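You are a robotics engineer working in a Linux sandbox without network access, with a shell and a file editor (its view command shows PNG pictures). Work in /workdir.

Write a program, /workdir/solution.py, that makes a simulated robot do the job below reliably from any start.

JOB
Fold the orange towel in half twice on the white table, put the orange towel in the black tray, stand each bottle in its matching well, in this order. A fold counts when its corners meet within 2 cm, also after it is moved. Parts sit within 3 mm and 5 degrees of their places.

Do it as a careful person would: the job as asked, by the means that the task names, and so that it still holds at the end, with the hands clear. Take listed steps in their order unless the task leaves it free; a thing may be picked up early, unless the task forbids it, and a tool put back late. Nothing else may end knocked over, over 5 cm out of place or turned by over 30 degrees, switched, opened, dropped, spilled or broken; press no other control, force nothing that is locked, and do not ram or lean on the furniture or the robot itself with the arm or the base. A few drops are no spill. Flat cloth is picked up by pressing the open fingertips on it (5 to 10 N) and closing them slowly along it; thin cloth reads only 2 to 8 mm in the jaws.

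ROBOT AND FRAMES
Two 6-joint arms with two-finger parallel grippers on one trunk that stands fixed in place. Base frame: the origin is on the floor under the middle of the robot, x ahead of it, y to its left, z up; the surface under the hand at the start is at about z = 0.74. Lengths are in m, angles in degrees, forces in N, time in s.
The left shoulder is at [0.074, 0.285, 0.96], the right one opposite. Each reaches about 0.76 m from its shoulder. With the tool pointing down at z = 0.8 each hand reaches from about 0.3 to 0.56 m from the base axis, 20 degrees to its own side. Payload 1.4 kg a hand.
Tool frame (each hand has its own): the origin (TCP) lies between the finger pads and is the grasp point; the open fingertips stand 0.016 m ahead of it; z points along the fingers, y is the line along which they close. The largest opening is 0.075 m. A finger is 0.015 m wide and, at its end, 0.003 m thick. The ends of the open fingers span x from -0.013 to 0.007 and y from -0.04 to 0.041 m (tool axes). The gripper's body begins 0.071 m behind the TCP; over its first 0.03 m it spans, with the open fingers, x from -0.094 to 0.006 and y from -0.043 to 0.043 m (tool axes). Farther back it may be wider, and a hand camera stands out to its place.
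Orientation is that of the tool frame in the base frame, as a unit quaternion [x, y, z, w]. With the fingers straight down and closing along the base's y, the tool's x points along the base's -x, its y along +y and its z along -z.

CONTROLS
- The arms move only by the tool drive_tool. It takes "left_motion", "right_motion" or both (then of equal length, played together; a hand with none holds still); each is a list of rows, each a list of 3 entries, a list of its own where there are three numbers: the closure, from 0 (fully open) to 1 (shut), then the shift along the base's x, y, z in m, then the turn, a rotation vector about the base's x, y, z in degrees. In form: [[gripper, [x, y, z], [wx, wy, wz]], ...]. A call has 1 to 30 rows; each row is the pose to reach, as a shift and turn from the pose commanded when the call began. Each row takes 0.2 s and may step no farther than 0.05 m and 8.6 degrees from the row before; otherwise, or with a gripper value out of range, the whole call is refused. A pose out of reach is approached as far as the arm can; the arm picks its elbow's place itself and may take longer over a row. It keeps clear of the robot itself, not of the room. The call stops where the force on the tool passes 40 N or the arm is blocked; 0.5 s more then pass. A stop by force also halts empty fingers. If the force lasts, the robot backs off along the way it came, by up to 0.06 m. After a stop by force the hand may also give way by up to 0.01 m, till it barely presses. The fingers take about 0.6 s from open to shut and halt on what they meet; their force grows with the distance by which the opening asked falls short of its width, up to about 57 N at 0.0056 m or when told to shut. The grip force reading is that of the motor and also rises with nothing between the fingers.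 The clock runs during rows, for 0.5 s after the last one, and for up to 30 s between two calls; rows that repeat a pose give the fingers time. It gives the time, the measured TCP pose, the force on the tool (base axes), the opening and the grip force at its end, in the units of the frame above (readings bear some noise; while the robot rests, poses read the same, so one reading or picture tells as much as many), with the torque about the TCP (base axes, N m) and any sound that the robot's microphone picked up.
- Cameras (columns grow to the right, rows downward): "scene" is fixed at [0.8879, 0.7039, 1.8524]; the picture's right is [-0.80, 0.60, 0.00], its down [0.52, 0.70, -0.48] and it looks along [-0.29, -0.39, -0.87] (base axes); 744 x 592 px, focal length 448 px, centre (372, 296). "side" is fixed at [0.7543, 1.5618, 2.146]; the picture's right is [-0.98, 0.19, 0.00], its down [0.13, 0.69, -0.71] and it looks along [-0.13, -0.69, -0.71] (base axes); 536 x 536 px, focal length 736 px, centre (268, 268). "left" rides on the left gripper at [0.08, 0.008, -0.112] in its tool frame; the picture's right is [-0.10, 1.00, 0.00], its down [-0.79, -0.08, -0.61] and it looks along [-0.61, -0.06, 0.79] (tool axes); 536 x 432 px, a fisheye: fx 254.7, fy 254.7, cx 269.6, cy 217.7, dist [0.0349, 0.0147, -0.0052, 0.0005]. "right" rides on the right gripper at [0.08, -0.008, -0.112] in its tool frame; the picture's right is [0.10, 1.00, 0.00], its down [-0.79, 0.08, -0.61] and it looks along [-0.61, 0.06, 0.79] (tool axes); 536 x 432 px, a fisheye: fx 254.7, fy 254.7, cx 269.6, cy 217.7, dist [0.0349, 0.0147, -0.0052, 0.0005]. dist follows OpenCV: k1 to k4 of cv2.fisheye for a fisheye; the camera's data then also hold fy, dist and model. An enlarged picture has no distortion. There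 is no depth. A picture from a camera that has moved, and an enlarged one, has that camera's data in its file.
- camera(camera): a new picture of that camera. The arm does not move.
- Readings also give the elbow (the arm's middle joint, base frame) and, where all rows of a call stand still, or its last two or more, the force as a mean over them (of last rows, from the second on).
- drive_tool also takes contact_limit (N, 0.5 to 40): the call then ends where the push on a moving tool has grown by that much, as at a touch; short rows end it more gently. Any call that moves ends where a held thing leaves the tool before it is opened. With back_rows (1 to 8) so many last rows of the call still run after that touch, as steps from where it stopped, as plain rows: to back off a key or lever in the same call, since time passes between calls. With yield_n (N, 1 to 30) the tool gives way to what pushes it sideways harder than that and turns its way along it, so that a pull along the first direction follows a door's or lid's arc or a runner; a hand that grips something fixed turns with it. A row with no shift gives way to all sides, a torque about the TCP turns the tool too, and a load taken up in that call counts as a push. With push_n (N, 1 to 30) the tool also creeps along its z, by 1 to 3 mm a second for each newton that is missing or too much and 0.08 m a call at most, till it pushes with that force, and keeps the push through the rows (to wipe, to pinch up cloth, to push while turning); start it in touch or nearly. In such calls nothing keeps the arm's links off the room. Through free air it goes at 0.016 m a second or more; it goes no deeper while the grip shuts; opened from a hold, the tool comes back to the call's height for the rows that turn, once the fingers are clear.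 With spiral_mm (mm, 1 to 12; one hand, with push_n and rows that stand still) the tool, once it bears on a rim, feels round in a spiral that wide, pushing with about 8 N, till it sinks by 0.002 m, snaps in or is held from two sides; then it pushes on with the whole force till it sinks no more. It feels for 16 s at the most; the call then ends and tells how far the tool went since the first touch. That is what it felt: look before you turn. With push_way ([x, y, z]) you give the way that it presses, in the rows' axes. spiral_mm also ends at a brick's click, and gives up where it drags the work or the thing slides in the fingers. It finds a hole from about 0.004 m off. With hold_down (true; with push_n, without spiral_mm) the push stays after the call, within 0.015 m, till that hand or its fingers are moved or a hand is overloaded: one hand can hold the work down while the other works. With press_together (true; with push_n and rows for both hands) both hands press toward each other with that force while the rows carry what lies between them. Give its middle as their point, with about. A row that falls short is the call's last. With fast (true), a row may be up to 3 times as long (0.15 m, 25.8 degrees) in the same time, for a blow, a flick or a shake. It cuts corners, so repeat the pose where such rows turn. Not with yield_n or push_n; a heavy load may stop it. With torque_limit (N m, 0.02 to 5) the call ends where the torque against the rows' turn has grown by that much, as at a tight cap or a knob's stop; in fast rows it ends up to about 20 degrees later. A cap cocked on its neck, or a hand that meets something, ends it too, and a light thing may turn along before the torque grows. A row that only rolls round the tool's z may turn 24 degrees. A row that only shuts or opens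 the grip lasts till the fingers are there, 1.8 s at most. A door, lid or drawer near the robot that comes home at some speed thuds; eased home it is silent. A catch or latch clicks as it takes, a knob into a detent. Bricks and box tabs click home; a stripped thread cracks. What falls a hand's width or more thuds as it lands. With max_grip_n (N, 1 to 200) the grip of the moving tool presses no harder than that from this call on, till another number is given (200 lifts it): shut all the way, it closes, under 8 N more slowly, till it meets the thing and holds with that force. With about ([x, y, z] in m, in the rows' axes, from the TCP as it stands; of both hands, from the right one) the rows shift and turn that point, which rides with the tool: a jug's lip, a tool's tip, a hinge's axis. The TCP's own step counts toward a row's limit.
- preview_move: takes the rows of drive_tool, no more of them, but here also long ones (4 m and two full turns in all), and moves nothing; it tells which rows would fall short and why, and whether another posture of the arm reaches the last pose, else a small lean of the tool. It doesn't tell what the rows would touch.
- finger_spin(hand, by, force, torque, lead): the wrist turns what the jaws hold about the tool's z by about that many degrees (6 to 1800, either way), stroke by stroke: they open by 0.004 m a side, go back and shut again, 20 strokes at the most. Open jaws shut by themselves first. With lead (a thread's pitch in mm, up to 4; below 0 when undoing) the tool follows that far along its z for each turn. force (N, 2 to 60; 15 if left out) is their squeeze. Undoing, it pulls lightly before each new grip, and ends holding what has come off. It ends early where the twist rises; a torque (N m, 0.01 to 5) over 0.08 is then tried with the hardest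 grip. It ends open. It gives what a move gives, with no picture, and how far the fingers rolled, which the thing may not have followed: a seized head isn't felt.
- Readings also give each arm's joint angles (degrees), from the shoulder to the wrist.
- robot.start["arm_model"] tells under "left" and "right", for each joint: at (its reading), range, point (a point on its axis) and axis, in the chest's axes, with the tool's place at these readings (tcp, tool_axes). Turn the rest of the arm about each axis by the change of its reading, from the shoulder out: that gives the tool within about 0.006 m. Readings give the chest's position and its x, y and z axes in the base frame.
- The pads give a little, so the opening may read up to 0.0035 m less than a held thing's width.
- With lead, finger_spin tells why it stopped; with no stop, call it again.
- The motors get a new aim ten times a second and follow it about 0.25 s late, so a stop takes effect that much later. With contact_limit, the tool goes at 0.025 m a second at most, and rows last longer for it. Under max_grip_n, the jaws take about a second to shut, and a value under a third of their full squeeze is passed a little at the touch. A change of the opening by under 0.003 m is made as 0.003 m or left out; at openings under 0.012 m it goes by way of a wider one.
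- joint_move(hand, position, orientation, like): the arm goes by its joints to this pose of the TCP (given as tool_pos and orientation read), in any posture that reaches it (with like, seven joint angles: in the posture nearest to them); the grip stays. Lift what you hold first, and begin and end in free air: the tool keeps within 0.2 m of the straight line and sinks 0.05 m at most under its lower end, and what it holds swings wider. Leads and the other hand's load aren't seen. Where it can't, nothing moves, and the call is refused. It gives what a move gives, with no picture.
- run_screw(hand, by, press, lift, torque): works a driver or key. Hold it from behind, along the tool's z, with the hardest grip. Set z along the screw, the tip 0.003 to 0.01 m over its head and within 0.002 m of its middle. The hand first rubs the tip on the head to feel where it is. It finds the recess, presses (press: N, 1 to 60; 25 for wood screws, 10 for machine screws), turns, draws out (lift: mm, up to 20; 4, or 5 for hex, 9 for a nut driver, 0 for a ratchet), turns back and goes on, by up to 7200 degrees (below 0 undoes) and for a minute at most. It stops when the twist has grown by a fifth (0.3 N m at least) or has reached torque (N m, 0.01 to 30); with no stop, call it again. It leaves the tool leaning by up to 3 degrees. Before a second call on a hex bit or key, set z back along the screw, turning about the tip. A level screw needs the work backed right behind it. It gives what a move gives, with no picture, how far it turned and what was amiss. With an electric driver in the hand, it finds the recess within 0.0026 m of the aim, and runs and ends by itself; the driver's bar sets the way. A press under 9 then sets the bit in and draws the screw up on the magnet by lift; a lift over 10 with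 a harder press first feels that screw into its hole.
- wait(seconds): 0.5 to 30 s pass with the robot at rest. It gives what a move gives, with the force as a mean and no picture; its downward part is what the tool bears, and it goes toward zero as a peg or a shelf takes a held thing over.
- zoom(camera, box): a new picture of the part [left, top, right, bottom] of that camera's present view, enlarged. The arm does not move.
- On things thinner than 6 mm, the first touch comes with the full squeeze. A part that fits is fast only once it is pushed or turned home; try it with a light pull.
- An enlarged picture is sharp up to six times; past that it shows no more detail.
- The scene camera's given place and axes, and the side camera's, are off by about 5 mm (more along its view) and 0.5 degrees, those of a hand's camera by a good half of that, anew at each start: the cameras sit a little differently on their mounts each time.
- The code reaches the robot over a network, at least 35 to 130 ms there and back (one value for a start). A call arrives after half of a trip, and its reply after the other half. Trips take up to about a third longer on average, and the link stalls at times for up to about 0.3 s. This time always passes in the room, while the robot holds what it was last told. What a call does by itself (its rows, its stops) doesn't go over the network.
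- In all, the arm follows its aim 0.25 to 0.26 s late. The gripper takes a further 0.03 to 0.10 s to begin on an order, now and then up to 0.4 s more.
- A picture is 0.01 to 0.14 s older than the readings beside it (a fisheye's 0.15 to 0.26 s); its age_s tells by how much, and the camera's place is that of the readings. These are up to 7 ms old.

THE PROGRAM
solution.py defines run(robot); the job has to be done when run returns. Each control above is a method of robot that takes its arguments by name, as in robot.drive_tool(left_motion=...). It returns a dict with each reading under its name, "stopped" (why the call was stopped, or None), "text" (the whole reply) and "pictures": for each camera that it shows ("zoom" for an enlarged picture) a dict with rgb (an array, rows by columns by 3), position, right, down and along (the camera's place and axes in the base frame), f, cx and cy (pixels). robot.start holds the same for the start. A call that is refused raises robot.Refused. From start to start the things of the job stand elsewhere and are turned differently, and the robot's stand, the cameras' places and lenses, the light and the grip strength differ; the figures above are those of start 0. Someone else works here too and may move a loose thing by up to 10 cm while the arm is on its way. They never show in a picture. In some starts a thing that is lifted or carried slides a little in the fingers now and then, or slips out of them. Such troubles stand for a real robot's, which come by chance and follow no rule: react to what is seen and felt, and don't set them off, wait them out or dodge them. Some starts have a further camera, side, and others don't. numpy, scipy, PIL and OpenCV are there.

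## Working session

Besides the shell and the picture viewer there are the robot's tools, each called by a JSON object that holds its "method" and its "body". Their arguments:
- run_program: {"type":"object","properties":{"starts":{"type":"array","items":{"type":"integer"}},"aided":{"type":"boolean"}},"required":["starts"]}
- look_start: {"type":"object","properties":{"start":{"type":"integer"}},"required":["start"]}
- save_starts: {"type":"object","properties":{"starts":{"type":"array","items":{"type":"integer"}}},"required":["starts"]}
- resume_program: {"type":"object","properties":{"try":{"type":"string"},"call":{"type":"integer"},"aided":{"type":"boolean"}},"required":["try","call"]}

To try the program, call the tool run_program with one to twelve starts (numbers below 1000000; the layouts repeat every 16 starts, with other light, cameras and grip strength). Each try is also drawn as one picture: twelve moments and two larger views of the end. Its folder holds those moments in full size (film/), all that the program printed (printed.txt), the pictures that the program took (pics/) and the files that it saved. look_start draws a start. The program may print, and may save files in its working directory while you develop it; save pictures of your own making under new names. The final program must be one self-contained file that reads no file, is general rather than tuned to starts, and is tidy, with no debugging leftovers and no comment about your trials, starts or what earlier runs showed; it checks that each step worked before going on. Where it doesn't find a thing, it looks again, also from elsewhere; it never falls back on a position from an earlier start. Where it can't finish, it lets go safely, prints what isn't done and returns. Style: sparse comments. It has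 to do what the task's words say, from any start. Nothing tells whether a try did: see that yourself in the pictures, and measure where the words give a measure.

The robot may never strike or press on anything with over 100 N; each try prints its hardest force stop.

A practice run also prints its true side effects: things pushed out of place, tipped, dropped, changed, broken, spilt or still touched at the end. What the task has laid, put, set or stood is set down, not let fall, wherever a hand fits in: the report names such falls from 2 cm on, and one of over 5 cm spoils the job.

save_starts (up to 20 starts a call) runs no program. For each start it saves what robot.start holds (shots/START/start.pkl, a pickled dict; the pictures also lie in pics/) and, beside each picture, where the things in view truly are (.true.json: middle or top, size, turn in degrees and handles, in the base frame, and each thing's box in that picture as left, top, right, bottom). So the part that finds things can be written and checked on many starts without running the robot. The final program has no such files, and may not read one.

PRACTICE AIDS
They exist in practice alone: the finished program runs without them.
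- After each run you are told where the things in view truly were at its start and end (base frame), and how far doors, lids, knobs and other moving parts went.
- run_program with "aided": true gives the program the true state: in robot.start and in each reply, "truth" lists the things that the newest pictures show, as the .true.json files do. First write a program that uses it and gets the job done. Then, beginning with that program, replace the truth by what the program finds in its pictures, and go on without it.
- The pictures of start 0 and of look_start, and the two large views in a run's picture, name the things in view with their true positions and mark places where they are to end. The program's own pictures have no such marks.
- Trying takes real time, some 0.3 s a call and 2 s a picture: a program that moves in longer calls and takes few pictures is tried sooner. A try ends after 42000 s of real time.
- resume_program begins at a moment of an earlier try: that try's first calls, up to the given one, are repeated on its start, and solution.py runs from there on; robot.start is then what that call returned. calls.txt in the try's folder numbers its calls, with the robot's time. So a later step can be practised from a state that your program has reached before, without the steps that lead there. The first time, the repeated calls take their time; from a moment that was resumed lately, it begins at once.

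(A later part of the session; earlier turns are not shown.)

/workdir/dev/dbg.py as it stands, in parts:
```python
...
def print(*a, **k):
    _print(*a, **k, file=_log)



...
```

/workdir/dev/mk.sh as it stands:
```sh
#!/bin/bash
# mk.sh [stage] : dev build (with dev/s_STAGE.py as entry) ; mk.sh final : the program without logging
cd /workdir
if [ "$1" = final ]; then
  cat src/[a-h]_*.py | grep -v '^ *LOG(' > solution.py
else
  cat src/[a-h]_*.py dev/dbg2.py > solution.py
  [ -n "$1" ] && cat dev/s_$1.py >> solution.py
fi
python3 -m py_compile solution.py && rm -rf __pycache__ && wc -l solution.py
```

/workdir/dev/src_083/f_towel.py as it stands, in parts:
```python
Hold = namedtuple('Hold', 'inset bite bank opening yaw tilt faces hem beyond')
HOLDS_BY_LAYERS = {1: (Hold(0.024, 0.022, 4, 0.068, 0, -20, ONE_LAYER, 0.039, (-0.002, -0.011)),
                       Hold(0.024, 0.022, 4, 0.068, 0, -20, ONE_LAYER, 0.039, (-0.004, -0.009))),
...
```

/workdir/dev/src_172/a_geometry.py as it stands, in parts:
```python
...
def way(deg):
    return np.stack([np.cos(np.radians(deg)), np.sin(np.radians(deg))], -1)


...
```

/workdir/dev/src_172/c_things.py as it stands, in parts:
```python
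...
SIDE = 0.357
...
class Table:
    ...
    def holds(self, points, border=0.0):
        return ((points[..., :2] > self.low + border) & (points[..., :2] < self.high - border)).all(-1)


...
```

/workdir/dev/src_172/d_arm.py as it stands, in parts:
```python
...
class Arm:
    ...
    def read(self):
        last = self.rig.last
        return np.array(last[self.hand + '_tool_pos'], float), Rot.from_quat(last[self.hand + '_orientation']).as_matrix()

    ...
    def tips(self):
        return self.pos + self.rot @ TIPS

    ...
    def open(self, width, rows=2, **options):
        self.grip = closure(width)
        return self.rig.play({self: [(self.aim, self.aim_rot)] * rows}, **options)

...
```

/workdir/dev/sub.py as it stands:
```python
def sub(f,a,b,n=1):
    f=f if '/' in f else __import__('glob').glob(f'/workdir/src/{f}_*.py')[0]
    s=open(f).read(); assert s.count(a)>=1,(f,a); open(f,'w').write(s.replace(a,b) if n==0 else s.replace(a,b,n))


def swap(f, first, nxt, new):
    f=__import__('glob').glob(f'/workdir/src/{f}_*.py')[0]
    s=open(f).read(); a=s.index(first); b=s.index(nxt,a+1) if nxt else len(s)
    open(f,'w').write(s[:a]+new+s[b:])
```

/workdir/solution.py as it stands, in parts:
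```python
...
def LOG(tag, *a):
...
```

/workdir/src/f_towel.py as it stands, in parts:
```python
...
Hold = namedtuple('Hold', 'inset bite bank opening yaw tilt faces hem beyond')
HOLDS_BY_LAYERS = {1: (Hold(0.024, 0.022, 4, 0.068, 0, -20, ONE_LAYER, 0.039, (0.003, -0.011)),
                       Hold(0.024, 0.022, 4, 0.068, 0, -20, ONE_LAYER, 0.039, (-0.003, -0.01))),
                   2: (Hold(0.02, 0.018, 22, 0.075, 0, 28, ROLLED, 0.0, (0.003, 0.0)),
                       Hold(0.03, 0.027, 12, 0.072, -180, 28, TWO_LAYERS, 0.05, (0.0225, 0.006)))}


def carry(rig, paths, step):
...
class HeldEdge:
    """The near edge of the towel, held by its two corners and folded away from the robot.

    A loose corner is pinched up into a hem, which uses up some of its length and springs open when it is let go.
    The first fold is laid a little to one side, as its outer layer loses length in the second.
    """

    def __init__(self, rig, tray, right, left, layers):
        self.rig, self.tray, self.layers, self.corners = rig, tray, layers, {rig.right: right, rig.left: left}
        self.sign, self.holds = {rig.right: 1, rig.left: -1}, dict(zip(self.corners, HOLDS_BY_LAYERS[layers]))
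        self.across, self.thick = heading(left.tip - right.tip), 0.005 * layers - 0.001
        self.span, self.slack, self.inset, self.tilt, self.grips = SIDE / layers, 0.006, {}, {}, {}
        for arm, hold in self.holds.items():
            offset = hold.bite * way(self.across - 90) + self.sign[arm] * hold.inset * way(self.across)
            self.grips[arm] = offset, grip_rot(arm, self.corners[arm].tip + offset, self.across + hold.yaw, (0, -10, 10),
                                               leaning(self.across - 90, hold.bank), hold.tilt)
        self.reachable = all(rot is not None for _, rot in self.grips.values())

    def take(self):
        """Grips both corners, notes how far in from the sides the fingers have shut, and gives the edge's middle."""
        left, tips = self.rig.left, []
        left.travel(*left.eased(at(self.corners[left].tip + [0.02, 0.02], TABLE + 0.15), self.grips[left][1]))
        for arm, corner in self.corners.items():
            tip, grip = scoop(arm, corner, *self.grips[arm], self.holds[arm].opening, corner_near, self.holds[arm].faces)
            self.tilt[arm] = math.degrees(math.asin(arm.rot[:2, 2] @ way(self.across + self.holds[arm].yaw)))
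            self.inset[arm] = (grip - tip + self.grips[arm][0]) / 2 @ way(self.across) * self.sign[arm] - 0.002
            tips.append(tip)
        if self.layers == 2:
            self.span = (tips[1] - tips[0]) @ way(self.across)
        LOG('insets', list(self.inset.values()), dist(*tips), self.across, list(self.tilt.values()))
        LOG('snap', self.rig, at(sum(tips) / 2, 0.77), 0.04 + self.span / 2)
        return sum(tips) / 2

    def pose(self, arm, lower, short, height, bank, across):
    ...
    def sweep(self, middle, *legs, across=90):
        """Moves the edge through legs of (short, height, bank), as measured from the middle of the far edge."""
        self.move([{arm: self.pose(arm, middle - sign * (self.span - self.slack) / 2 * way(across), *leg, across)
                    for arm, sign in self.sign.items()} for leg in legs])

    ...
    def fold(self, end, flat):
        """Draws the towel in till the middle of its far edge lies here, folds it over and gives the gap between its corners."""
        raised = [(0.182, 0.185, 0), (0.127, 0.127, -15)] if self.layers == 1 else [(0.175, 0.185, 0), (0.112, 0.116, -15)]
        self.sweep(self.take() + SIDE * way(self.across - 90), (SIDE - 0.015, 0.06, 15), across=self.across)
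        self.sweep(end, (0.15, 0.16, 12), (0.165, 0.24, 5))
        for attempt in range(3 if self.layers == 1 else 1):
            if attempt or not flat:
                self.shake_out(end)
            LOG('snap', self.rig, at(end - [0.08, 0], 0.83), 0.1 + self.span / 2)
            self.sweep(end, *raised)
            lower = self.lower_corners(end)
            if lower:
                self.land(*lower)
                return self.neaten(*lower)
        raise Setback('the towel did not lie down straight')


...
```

```bash
cd /workdir && rm -rf dev/src_173 && cp -r src dev/src_173 && cat > /tmp/e.py <<'E'
exec(open('dev/sub.py').read())
sub('f','(0.003, -0.011)','(0.003, -0.016)')
sub('f','(-0.003, -0.01)','(-0.002, -0.011)')
sub('f',"        raised = [(0.182, 0.185, 0), (0.127, 0.127, -15)] if self.layers == 1 else [(0.175, 0.185, 0), (0.112, 0.116, -15)]\n",'')
sub('f','self.sweep(end, *raised)','self.sweep(end, (0.175 + 0.007 * self.pleated, 0.185, 0), (0.125, 0.128, -15) if self.layers == 1 else (0.112, 0.116, -15))')
sub('f','''            self.span = (tips[1] - tips[0]) @ way(self.across)
''','''            self.span = (tips[1] - tips[0]) @ way(self.across)
        elif any(arm.width > 0.008 for arm in self.holds):
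            self.pleated = True
            self.holds = {arm: hold._replace(beyond=hold.beyond + less) for (arm, hold), less in zip(self.holds.items(), PLEATED)}
''')
sub('f','''(0.0225, 0.006)))}
''','''(0.0225, 0.006)))}
PLEATED = np.array([[0, 0.004], [-0.004, 0.003]])
''')
sub('f','self.span, self.slack, self.inset, self.tilt, self.grips = SIDE / layers, 0.006, {}, {}, {}','self.span, self.pleated, self.inset, self.tilt, self.grips = SIDE / layers, False, {}, {}, {}')
sub('f','(self.span - self.slack) / 2','(self.span - 0.006) / 2')
sub('f','''which uses up some of its length and springs open when it is let go.
''','''which uses up some of its length (more if it is pleated) and springs open when let go.
''')
E
python3 /tmp/e.py; grep -n 'self.slack' src/*; cat src/g_bottles.py
```

```text
TILTS = np.arange(-180, 180, 5)
YAWS = np.arange(0, 360, 10)
HOLDS = np.array([[tool_rot(yaw, tilt) for yaw in YAWS] for tilt in TILTS])
LYING = at(way(np.arange(0, 360, 15)), 0)
ROOMY, TIGHT = 0.016, 0.003
PLAY = 0.009

Grasp = namedtuple('Grasp', 'room height hold')


def hand_points(width):
    """Points on the fingers, the gripper's body and the camera, in the tool's frame."""
    points = [[x, side * (width / 2 + y), 0.016 - 0.087 * t] for t in np.linspace(0, 1, 9) for side in (-1, 1)
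              for x in np.linspace(0.007, -0.009 - 0.07 * t, 2 + round(6 * t)) for y in (0, 0.004 + 0.016 * t)]
    points += itertools.product(np.linspace(-0.094, 0.006, 6), np.linspace(-0.05, 0.05, 6), [-0.071])
    points += itertools.product((-0.1, -0.05, 0.0), (-0.05, 0, 0.05), (-0.11, -0.16))
    points += itertools.product((0.06, 0.08, 0.1), (-0.028, -0.008, 0.012), (-0.096, -0.13))
    return np.array(points + [[0.03, 0, -0.12]])


class Stand:
    """All the ways in which the hand can hold a bottle at one place: below the shoulder or, far off, by the cap."""

    def __init__(self, job, bottle, flattest=180):
        arm, self.bottle, self.gaps = job.arm, bottle, {}
        body = max(0.053, bottle.height - 0.045)
        self.heights = np.where((TILTS > 62) & bottle.upright, bottle.height - CAP_HEIGHT / 2, body)
        rots, places = bottle.frame @ HOLDS, bottle.grip(self.heights[:, None, None]) + np.zeros((len(YAWS), 3))
        out = way(arm.radial(bottle.foot))
        reach = np.full(rots.shape[:2], -99.0)
        for i, j in np.argwhere((rots[..., 2, 2] < -0.15) & (np.abs(rots[..., 2, 1]) < 0.3) & (np.abs(TILTS) <= flattest)[:, None]):
            reach[i, j] = min(arm.margin(places[i, j] + UP * rise, rots[i, j]) for rise in (0, 0.055))
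        self.able = reach > min(8, reach.max() - 12)
        rots, places = rots[self.able], places[self.able]
        self.points = places[:, None] + hand_points(2 * (bottle.radius + PLAY)) @ rots.swapaxes(-1, -2)
        eyes = places + UP * 0.03 + rots @ CAMERA
        self.sight = np.linspace(eyes, bottle.foot + UP * 0.025 + 0.02 * at(unit(eyes - bottle.foot), 0), 14, axis=1)
        self.free = np.min([job.floor_gap(self.points).min(-1) + 0.006, plate_gap(self.points).min(-1) - 0.01,
                            0.008 + plate_gap(self.sight).min(-1), (reach[self.able] - 8).clip(0) / 700], 0).clip(max=ROOMY)
        self.strain = 0.001 * (np.linalg.norm(rots[:, :2, 2] - 0.25 * out, axis=1) + 0.5 * (1 + unit(rots[:, :2, 0]) @ out)) + 0.02 * np.abs(rots[:, 2, 1])

    def rooms(self, others):
        for other in others:
            if other not in self.gaps:
                self.gaps[other] = np.minimum(other.gap(self.points).min(-1), 0.01 + 0.4 * other.gap(self.sight).min(-1).clip(0))
        rooms = np.full(self.able.shape, -1.0)
        rooms[self.able] = np.min([self.free] + [self.gaps[other] for other in others], 0) - self.strain
        return rooms

    def grasp(self, others, tilt=None):
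        rooms = self.rooms(others)
        i = rooms.max(1).argmax() if tilt is None else tilt
        return Grasp(rooms[i].max(), self.heights[i], self.bottle.frame @ HOLDS[i, rooms[i].argmax()])


def transfer(start, goal, others):
    """The room and the best two grasps, of one tilt to the bottle, that take it from one stand to another."""
    rooms = [stand.rooms(others).max(1) for stand in (start, goal)]
    tilt = (np.minimum(*rooms) + 0.1 * sum(rooms) - (start.heights != goal.heights)).argmax()
    return min(room[tilt] for room in rooms), start.grasp(others, tilt), goal.grasp(others, tilt)


class BottleJob:
    """Stands each bottle in the well of its colour, with the right arm."""

    def __init__(self, rig, tray, table):
        self.rig, self.arm, self.table, self.tray, self.near = rig, rig.right, table, tray, tray
        self.bottles, self.seated, self.held, self.surveys, self.tried = {}, set(), None, 0, []

    def home(self, colour):
        return Bottle(colour, self.near.well(colour) - UP * WELL_DEPTH)

    def others(self, colour):
        return [self.home(name) if name in self.seated else bottle for name, bottle in self.bottles.items() if name != colour]

    def floor_gap(self, points):
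        """Height of points over the table, the tray and the towel in it."""
        local = (at(points, 0) - self.tray.middle) @ self.tray.rot[:, :2]
        tray, towel = self.tray.gap(points), (np.abs(local - [0, BAY]) - 0.1).max(-1)
        height = points[..., 2] - TABLE
        return np.min([height, np.maximum(tray, height - RIM), np.maximum(towel, height - self.pile)], 0)

    @property
    def pile(self):
        """How high the towel stands; a bottle that has fallen on it shows how low it is there."""
        return min([0.05] + [b.point(b.height / 2)[2] - b.radius - TABLE for name, b in self.bottles.items()
                             if name not in self.seated and self.tray.gap(b.foot) < 0])

    def screen(self, view, colour):
        """Hides what stands in front of a bottle or, while it is not yet found, might be taken for it."""
        view = view.anew()
        for other in self.others(colour):
            if colour not in self.bottles or dist(other.foot, view.pos) < dist(self.bottles[colour].foot, view.pos):
                view.hide(other.hull(view), 0.004)
        return view

    def spot(self, view, colour, places, axes=(UP,), expected=False):
        """The bottle of this colour at one of these places, and how well it fits the picture."""
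        view, best = self.screen(view, colour), (0.6 if expected else 0.85 if colour == 'white' else 0.75, None)
        for score, bottle in itertools.islice(Bottle(colour).search(view, places, axes), 5):
            if score < 0.9 or best[0] > 0.93:
                break
            loose = not bottle.upright or self.tray.gap(bottle.foot) < 0
            found = [bottle.refine(view, spread, lean * (8 if loose else 1)) for spread, lean in ((0.008, 0.02), (0.003, 0.01))][-1]
            LOG('spot', colour, bottle.upright, score, found, bottle.shows(view), bottle)
            best = max(best, (found - 0.5 * ramp(bottle.shows(view), 0.7, 0.25) - 0.04 * loose, bottle), key=lambda fit: fit[0])
        return best

    def stock(self, view, tray):
        """The bottles that the picture shows in the wells of this tray."""
        self.near, self.seated, self.bottles = tray, set(), {}
        for colour in sorted(SIZES, key=lambda name: dist(tray.well(name), view.pos)):
            bottle, screened = self.home(colour), self.screen(view, colour)
            found = bottle.refine(screened, 0.003, 0.02, WELL_DEPTH)
            LOG('inspect', colour, found, bottle.shows(screened, WELL_DEPTH), 1000 * (bottle.foot - self.home(colour).foot))
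            if found > 0.78 and bottle.shows(screened, WELL_DEPTH) > 0.55 and dist(bottle.foot, self.home(colour).foot) < 0.01:
                self.seated.add(colour)
                self.bottles[colour] = bottle
        return self.bottles

    def inspect(self):
        """Looks at the tray anew and notes which bottles stand in their wells; as they hide part of it, its last place is tried too."""
        view, known = self.arm.overlook(self.tray.outline), copy.copy(self.tray)
        known.shift_to(view, 0.02, [self.home(name) for name in self.seated])
        known.refine(view, known.sides(view), 0.004, 0.02)
        seen = Tray.find(view, known.colours)
        tray, self.bottles = max(((tray, self.stock(view, tray)) for tray in (seen, known) if tray), key=lambda pair: len(pair[1]))
        self.seated = set(self.bottles)
        self.near = self.tray = tray.levelled() if seen or self.seated else find_tray(self.arm, self.tray)

    def survey(self):
        """Looks over the table till it has seen all the bottles, standing or lying."""
        self.inspect()
        places = at(lattice(self.table.low - 0.015, self.table.high - [0, 0.28], 0.008), TABLE).reshape(-1, 3)
        places[self.tray.gap(places) < 0, 2] += 0.022
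        shifts = [[0.02, -0.27], [0.25, -0.2], [0, -0.03], [-0.06, -0.3], [0.27, 0.03], [0.15, -0.32], [0.05, 0.25], [0.3, 0.25]]
        for shift in shifts[self.surveys % 2:] + shifts[:self.surveys % 2]:
            missing = [colour for colour in SIZES if colour not in self.bottles]
            if not missing:
                break
            middle = self.tray.middle[:2] + shift
            view = self.arm.overlook(at(middle + box_rim(np.array([0.16, 0.14]), 2), TABLE + 0.05))
            around = places[np.linalg.norm(places[:, :2] - middle, axis=1) < 0.4]
            for colour in missing:
                view.hide(self.tray.circle(self.tray.colours.index(colour), WELL_PITCH / 2, 0, np.arange(0, 360, 30)), 0.002)
                fit = self.spot(view, colour, around)
                if fit[0] < 0.93:
                    fit = max(fit, self.spot(view, colour, around[::2], LYING), key=lambda fit: fit[0])
                if fit[1]:
                    self.bottles[colour] = fit[1].settled(self.tray.gap(fit[1].foot) < 0.05)
        self.surveys += 1

    def plan(self):
        """The bottle to move next, its two grasps and where it goes; the order is the one that leaves most room."""
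        todo = [colour for colour in self.bottles if colour not in self.seated]
        starts = {colour: Stand(self, self.bottles[colour]) for colour in todo}
        goals = {colour: Stand(self, self.home(colour), 45) for colour in todo}
        standing = [b for b in self.others(None) if b.colour in self.seated]

        @functools.cache
        def best(left):
            options = [(0.0, None)] if not left else []
            for colour in sorted(left):
                others = standing + [(starts if name in left else goals)[name].bottle for name in todo if name != colour]
                direct = transfer(starts[colour], goals[colour], others)[0]
                relayed = min(starts[colour].grasp(others).room, goals[colour].grasp(others).room) - 0.005
                cost = (ROOMY - max(direct, relayed)) ** 2 + 0.001 * len(left) * max(0, self.tried.count(colour) - 2)
                options.append((cost + best(left - {colour})[0], (colour, direct >= relayed)))
            return min(options, key=lambda option: option[0])

        colour, direct = best(frozenset(todo))[1]
        others, self.tried = self.others(colour), self.tried + [colour]
        goal = goals[colour] if direct else self.layby(starts[colour], goals[colour], others)
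        room, pick, place = transfer(starts[colour], goal, others)
        if room < -0.005:
            raise Setback(f'there is no room to move the {colour} bottle')
        return colour, pick, place, goal.bottle, direct

    def free_places(self, colour, near, out, count):
        """Free places on the table about so far from the shoulder, the nearest first."""
        places = at(lattice(self.tray.middle[:2] - [0.2, 0.4], self.tray.middle[:2] + [0.4, 0.4], 0.03), TABLE).reshape(-1, 3)
        gap = np.min([self.tray.gap(places), places[:, 0] - 0.2] + [other.gap(places) for other in self.others(colour)], 0)
        off = np.abs(np.linalg.norm(places[:, :2] - self.arm.kin.base, axis=1) - out)
        score = np.minimum(gap, 0.1) - 0.3 * off - 0.05 * np.linalg.norm(places - near, axis=1) + self.table.holds(places, 0.07)
        return places[np.argsort(-score)[:count]]

    def layby(self, start, goal, others):
        """A place to put a bottle down and take it anew, where one grasp can't bring it to its well."""
        bottle = start.bottle
        places = np.concatenate([self.free_places(bottle.colour, bottle.foot, out, 2) for out in (0.36, 0.45, 0.53)])
        stands = [Stand(self, Bottle(bottle.colour, place)) for place in places]
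        room, stand = max(((min(transfer(start, s, others)[0], transfer(s, goal, others)[0] + 0.004), s) for s in stands), key=lambda r: r[0])
        if room > TIGHT or bottle.upright:
            return stand
        axes = [at(way(self.arm.radial(places[2]) + off), 0) for off in (135, 180, 225)]
        stands = [Stand(self, Bottle(bottle.colour, place + UP * bottle.radius - axis * bottle.height / 2, axis))
                  for place in places[:4] for axis in axes]
        return max(stands, key=lambda s: min(transfer(start, s, others)[0], transfer(s, stand, others)[0] + 0.004))

    def pick(self, colour, grasp):
        """Looks for a bottle from close by, straddles it and grips it."""
        arm, bottle = self.arm, self.bottles[colour]
        hover = max(bottle.point(bottle.height)[2] - bottle.grip(grasp.height)[2], bottle.radius) + 0.035
        above = bottle.grip(grasp.height) + UP * hover - 0.04 * at(grasp.hold[:, 2], 0)
        arm.travel(*arm.eased(above, grasp.hold, 8, np.zeros(3)), 2 * (bottle.radius + PLAY))
        view = arm.look()
        for other in [bottle] + [b for b in self.others(colour) if b.colour not in self.seated and dist(b.foot, bottle.foot) < 0.12]:
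            under = other.point(other.height / 2 * (not other.upright)) - UP * other.radius * (not other.upright)
            seen = self.spot(view, other.colour, under + at(lattice((-0.035, -0.035), (0.036, 0.036), 0.005), 0), [other.axis], True)[1]
            if other is bottle and (seen is None or seen.axis @ bottle.axis < 0.97):
                raise Setback(f'the {colour} bottle is not where it was')
            self.bottles[other.colour] = seen or other
        LOG('hover', colour, 1000 * (self.bottles[colour].foot - bottle.foot), self.bottles[colour].axis, 1000 * (arm.aim - arm.pos))
        rot = swing(bottle.axis, self.bottles[colour].settled(True).axis) @ grasp.hold
        bottle = self.bottles[colour]
        if min([1] + [o.gap(bottle.grip(grasp.height) + hand_points(arm.width) @ rot.T).min() for o in self.others(colour)]) < min(grasp.room - 0.008, 0):
            raise Setback(f'another bottle is in the way of the {colour} one')
        arm.nudge(bottle.grip(grasp.height) - arm.pos, rot @ arm.aim_rot.T, hover)
        for attempt in range(3):
            found = bottle.refine(self.screen(arm.look().anew(True), colour), 0.005, 0.01 if bottle.upright else 0.04)
            miss = bottle.grip(grasp.height) - arm.pos
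            LOG('straddle', found, 1000 * miss, bottle.axis)
            if found < 0.55:
                raise Setback(f'the {colour} bottle is not between the fingers')
            if attempt == 2 or np.linalg.norm(miss[:2]) < 0.0025 and abs(miss[2]) < 0.004:
                break
            arm.nudge(miss)
        self.held = Bottle(colour, (bottle.foot - arm.pos) @ arm.rot * [1, 0, 1], unit(bottle.axis @ arm.rot * [1, 0, 1]))
        del self.bottles[colour]
        arm.open(0.0, max_grip_n=30)
        self.check()

    def check(self):
        if self.arm.width < 0.018 or 'left the tool' in str(self.rig.last['stopped']):
            colour, self.held = self.held.colour, None
            raise Setback(f'the {colour} bottle left the fingers')

    def in_hand(self):
        return Bottle(self.held.colour, self.arm.pos + self.arm.rot @ self.held.foot, self.arm.rot @ self.held.axis)

    def regard(self, view, doubt=0.7):
        """Measures anew how the bottle sits in the fingers, where it may have slid."""
        view, bottle = view.anew(True), self.in_hand()
        for other in self.others(bottle.colour):
            if dist(other.foot, view.pos) < dist(bottle.foot, view.pos):
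                view.hide(other.hull(view), 0.01)
        found = bottle.refine_held(view, self.arm.pos, self.arm.rot, 1.3)
        if found < doubt:
            slid = self.in_hand()
            better = [slid.refine_held(view, self.arm.pos, self.arm.rot, slack) for slack in (8, 4, 1.5)][-1]
            found, bottle = max((found + 0.06, bottle), (better, slid), key=lambda fit: fit[0])
        foot, axis = (bottle.foot - self.arm.pos) @ self.arm.rot, bottle.axis @ self.arm.rot
        LOG('regard', found, 1000 * (foot - self.held.foot), np.degrees(axis - self.held.axis))
        self.held = Bottle(bottle.colour, foot, axis)

    def holding(self, foot, rot, axis=UP):
        """The pose, turned about like rot, that holds the bottle along an axis with its foot here."""
        rot = swing(rot @ self.held.axis, axis) @ rot
        return foot - rot @ self.held.foot, rot

    def carry(self, end):
        """Takes the bottle to a pose of the hand, no higher over the table than the things on the way ask for."""
        arm, held, others = self.arm, self.held, self.others(self.held.colour)
        upright = self.in_hand().upright and (end[1] @ held.axis)[2] > 0.9
        rim = np.array([np.cross(held.axis, [0, 1, 0]), [0, 1, 0]]) * held.radius
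        body = np.concatenate([held.point(z) + way(np.arange(0, 360, 30)) @ rim for z in (0, 0.035, 0.07)] + [[held.point(held.height)]])
        hull, lifts = np.concatenate([body, hand_points(arm.width)]), np.arange(0, 0.14, 0.02)
        joints = [arm.kin.angles(*pose)[0] for pose in ((arm.aim, arm.aim_rot), end)]

        def route(via):
            stops = np.array([arm.aim[:2], via, end[0][:2]])
            run = np.cumsum([0, dist(stops[0], via), dist(via, stops[2]) + 1e-6])
            shares = np.linspace(0, 1, 3 + int(max(run[-1] / 0.02, angle(arm.aim_rot, end[1]) / 6)))
            rots = [arm.kin.pose(joints[0] + (joints[1] - joints[0]) * t)[1] for t in shares]
            rots = np.array([self.holding(UP, rot)[1] for rot in rots] if upright else rots)
            places = at(np.stack([np.interp(shares * run[-1], run, c) for c in stops.T], -1), 0)
            points = places[:, None] + hull @ rots.swapaxes(-1, -2)
            ground = TABLE + 0.018 + (self.pile + 0.015) * ramp(self.tray.gap(points), 0.06, 0.02)
            places[:, 2] = (ground - points[..., 2]).max(1)
            tried = points + UP * (places[:, 2:, None] + lifts[:, None, None, None])
            blocked = np.min([np.ones(tried.shape[:2])] + [other.gap(tried).min(-1) for other in others], 0)
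            need = (blocked < np.minimum(0.013, blocked[0, [0, -1]].min() - 0.001).clip(0.004)).sum(0).clip(max=len(lifts) - 1)
            need = np.max([np.pad(need, 1)[k:k + len(need)] for k in range(3)], 0)
            places[:, 2] += lifts[need]
            return run[-1] + 3 * lifts[need].sum() + plate_gap(points + UP * places[:, 2:, None]).clip(max=0).sum() * -9, list(zip(places, rots))

        vias = [p[:2] + far * way(out) for p in (arm.aim, end[0]) for far in (0.06, 0.12) for out in range(0, 360, 45)]
        vias = [via for via in vias if self.table.holds(via, 0.03) and via[0] > 0.22 and 0.25 < dist(via, arm.kin.base) < 0.6]
        cost, poses = min(map(route, vias + [(arm.aim + end[0])[:2] / 2]), key=lambda r: r[0])
        LOG('route', cost, len(poses), max(pos[2] for pos, _ in poses) - arm.aim[2])
        poses = [arm.eased(*pose, 5, np.zeros(3)) for pose in [(at(arm.aim, max(poses[0][0][2], arm.aim[2])), arm.aim_rot)] + poses[1:]]
        arrived = arm.follow(poses + [end], 0.025)
        self.check()
        if not arrived:
            raise Setback('the arm was stopped')

    def landmarks(self, view):
        """The lines of the tray and those of the bottles in its wells, as far as they are in sight."""
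        view, lines = view.anew(), []
        for bottle in sorted(self.others(self.held.colour), key=lambda bottle: dist(bottle.foot, view.pos)):
            if bottle.colour in self.seated:
                lines += view.uncovered(bottle.outline(view, bottle.foot, self.near.rot[:, 2], WELL_DEPTH))
            view.hide(bottle.hull(view), 0.006)
        return view.uncovered(self.near.rings() + self.near.sides(view)), lines

    def sight(self, reach=0.0):
        """Finds the held bottle and its well in one picture; gives the step from its foot to the well's mouth."""
        colour, tray, view = self.held.colour, self.near, self.arm.look()
        self.regard(view, 0.9 if reach else 0.7)
        view.hide(self.in_hand().hull(view), 0.006)
        if reach:
            tray.shift_to(view, reach, [self.home(name) for name in self.seated])
        rough = tray.refine(view, sum(self.landmarks(view), []), 0.004, 0.01)
        lines, bottles = self.landmarks(view)
        found = tray.refine(view, lines + bottles * (sum(len(points) for points, _ in lines) < 70), 0.002, 0.01)
        step = tray.well(colour) - self.in_hand().foot
        LOG('sight', (rough, found, sum(len(points) for points, _ in lines)), 1000 * step, np.degrees(tray.rot[:2, 2] - self.in_hand().axis[:2]), self.tray.colours.index(colour), colour)
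        if max(rough, found) < 0.5:
            raise Setback('the wells are not where they were')
        return step

    def lower(self, most):
        """Lowers the bottle in short steps, by no more than this, till something bears it; tells how far it went."""
        arm, start, bears, slow = self.arm, self.arm.pos, self.arm.force[2], False
        for _ in range(12):
            before = arm.pos
            arm.shift(np.clip(0.5 * at(start - before, 0), -0.001, 0.001) * (start[2] - before[2] < 0.012) - UP * 0.007, 0.004)
            LOG('lower', 1000 * (arm.pos - start), arm.force)
            self.check()
            push, again, slow = arm.force[2] - bears, slow, before[2] - arm.pos[2] < 0.003
            if start[2] - arm.pos[2] > most or push > 6 or slow and (again or push > 2.5):
                break
        return start[2] - arm.pos[2]

    def insert(self, rot):
        """Brings the bottle over its well by sight and lowers it in."""
        arm, colour = self.arm, self.held.colour
        self.near = copy.copy(self.tray)
        self.carry(self.holding(self.near.well(colour) + [0, -0.035, 0.052], rot))
        for aside in np.outer((0, 0, 0.003, -0.003, 0), unit(at(-rot[:, 0], 0))):
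            self.sight(0.03)
            pos, turned = self.holding(self.near.well(colour) + UP * 0.014, arm.rot)
            arm.nudge(pos - arm.pos, turned @ arm.rot.T)
            step = self.sight() + aside
            for _ in range(3):
                if np.linalg.norm(step[:2]) > 0.0015:
                    arm.nudge(at(step, step[2] + 0.014 - np.clip(step[2] + 0.014, -0.006, 0.004)))
                    step = self.sight() + aside
            hover = arm.aim
            sunk = self.lower(WELL_DEPTH - step[2]) + step[2]
            LOG('sunk', sunk)
            if sunk > 0.015:
                return
            arm.follow([(hover + [0, y, 0.026], arm.aim_rot) for y in (0, -0.035)], 0.01)
            self.check()
        raise Setback(f'the {colour} bottle would not go into its well')

    def set_down(self, goal, rot):
        arm = self.arm
        self.carry(self.holding(goal.foot + UP * 0.02, rot, goal.axis))
        self.regard(arm.look(), 0.9)
        pos, turned = self.holding(goal.foot + UP * 0.015, arm.rot, goal.axis)
        arm.nudge(pos - arm.pos, turned @ arm.rot.T, 0.01)
        self.lower(0.035)

    def release(self):
        arm, self.held = self.arm, None
        arm.open(max(arm.width + 2 * PLAY, 0.055), max_grip_n=200)
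        arm.follow([arm.eased(arm.aim + UP * rise, arm.aim_rot, 8, np.zeros(3)) for rise in (0.02, 0.04, 0.06, 0.085)], 0.02)

    def move_next(self):
        colour, pick, place, goal, direct = self.plan()
        LOG('plan', colour, direct, pick.room, place.room, [(heading(-g.hold[:, 0]), math.degrees(math.acos(-g.hold[2, 2]))) for g in (pick, place)], goal.foot, goal.axis)
        self.pick(colour, pick)
        if direct:
            self.insert(place.hold)
            self.seated.add(colour)
        else:
            self.set_down(goal, place.hold)
        self.bottles[colour], self.near = goal, self.tray
        self.release()

    def put_aside(self):
        """Frees the hand after a setback, setting down what it still holds."""
        self.near = self.tray
        for out in (0.45, 0.4, 0.5):
            if self.held:
                bottle = self.in_hand()
                axis = UP if bottle.upright else unit(at(bottle.axis, 0))
                place = self.free_places(bottle.colour, bottle.foot, out, 1)[0]
                rot = turn(UP, (self.arm.radial(place) - self.arm.radial(bottle.foot)) * bottle.upright) @ self.arm.rot
                with contextlib.suppress(Setback):
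                    self.set_down(Bottle(bottle.colour, place + UP * bottle.radius * (not bottle.upright), axis), rot)
                    break
        self.release()

    def stand_all(self):
        """Gives the colours of the bottles that are not in their wells at the end."""
        for _ in range(8):
            try:
                self.survey()
                if len(self.seated) == len(SIZES):
                    break
                for _ in range(12):
                    if len(self.seated) < len(self.bottles):
                        self.move_next()
            except Setback as setback:
                LOG('setback', setback)
                self.put_aside()
        return [colour for colour in SIZES if colour not in self.seated]
```

```bash
cd /workdir && bash dev/mk.sh final && grep -nE 'LOG|rig_force|open\(|pickle|truth' solution.py | head -20; python3 -m pyflakes solution.py 2>&1 | head; python3 - <<'E'
import ast,re
s=open('/workdir/solution.py').read()
t=ast.parse(s)
names=set()
for n in ast.walk(t):
    if isinstance(n,(ast.FunctionDef,ast.ClassDef)): names.add(n.name)
for n in t.body:
    if isinstance(n,ast.Assign):
        for x in ast.walk(n.targets[0]):
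            if isinstance(x,ast.Name): names.add(x.id)
    if isinstance(n,(ast.Import,ast.ImportFrom)):
        for a in n.names: names.add(a.asname or a.name)
print('unused',[n for n in names if len(re.findall(r'\b'+n+r'\b',s))<2])
for f in ast.walk(t):
    if isinstance(f,ast.FunctionDef):
        st={x.id for x in ast.walk(f) if isinstance(x,ast.Name) and isinstance(x.ctx,ast.Store)}|{a.arg for a in f.args.args}
        ld={x.id for x in ast.walk(f) if isinstance(x,ast.Name) and isinstance(x.ctx,ast.Load)}
        if st-ld-{'_','self','cls'}: print(f.name,st-ld)
attrs={x.attr for x in ast.walk(t) if isinstance(x,ast.Attribute) and isinstance(x.ctx,ast.Store)}-{x.attr for x in ast.walk(t) if isinstance(x,ast.Attribute) and isinstance(x.ctx,ast.Load)}
print(attrs)
E
sed -n 1,30p solution.py
```

```text
1975 solution.py
650:    def open(self, width, rows=2, **options):
664:        return shut or self.open(0, 5)
1010:    arm.open(width, max_grip_n=200)
1134:                arm.open(0.018 + self.thick, 4)
1747:        arm.open(0.0, max_grip_n=30)
1880:        arm.open(max(arm.width + 2 * PLAY, 0.055), max_grip_n=200)
python3.13: No module named pyflakes
unused []
carry {'cost'}
set()
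"""Folds a towel twice, lays it in the tray and stands the bottles in their wells."""
import contextlib
import copy
import functools
import itertools
import math
from collections import namedtuple

import cv2
import numpy as np
from scipy.optimize import least_squares
from scipy.spatial.transform import Rotation as Rot

TABLE = 0.74
MAX_OPEN = 0.075
UP = np.array([0.0, 0.0, 1.0])
DOWN_POSE = np.diag([-1.0, 1.0, -1.0])
TIPS = np.array([0.0, 0.0, 0.016])
TIP_HALF = 0.0035
PLATE = np.array([0.163, 0.44, 0.885])
CAMERA = np.array([0.08, 0.0, -0.112])
FINGER = np.array([[0.004, 0, 0.016], [0.004, 0.003, 0.016], [-0.003, 0, 0.016], [0.006, 0.025, -0.05],
                   [0.006, 0.025, -0.065], [0.006, 0, -0.065], [-0.07, 0, -0.065]])


class Setback(Exception):
    """A step did not work out and has to be begun anew."""


def unit(v):
```

```bash
cd /workdir && python3 - <<'E'
exec(open('dev/sub.py').read())
sub('g',"cost, poses = min(map(route, vias + [(arm.aim + end[0])[:2] / 2]), key=lambda r: r[0])\n        LOG('route', cost, len","poses = min(map(route, vias + [(arm.aim + end[0])[:2] / 2]), key=lambda r: r[0])[1]\n        LOG('route', len")
E
bash dev/mk.sh final; rm -rf dev/src_174; cp -r src dev/src_174; cp solution.py dev/final_174.py
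```

```text
1975 solution.py
```

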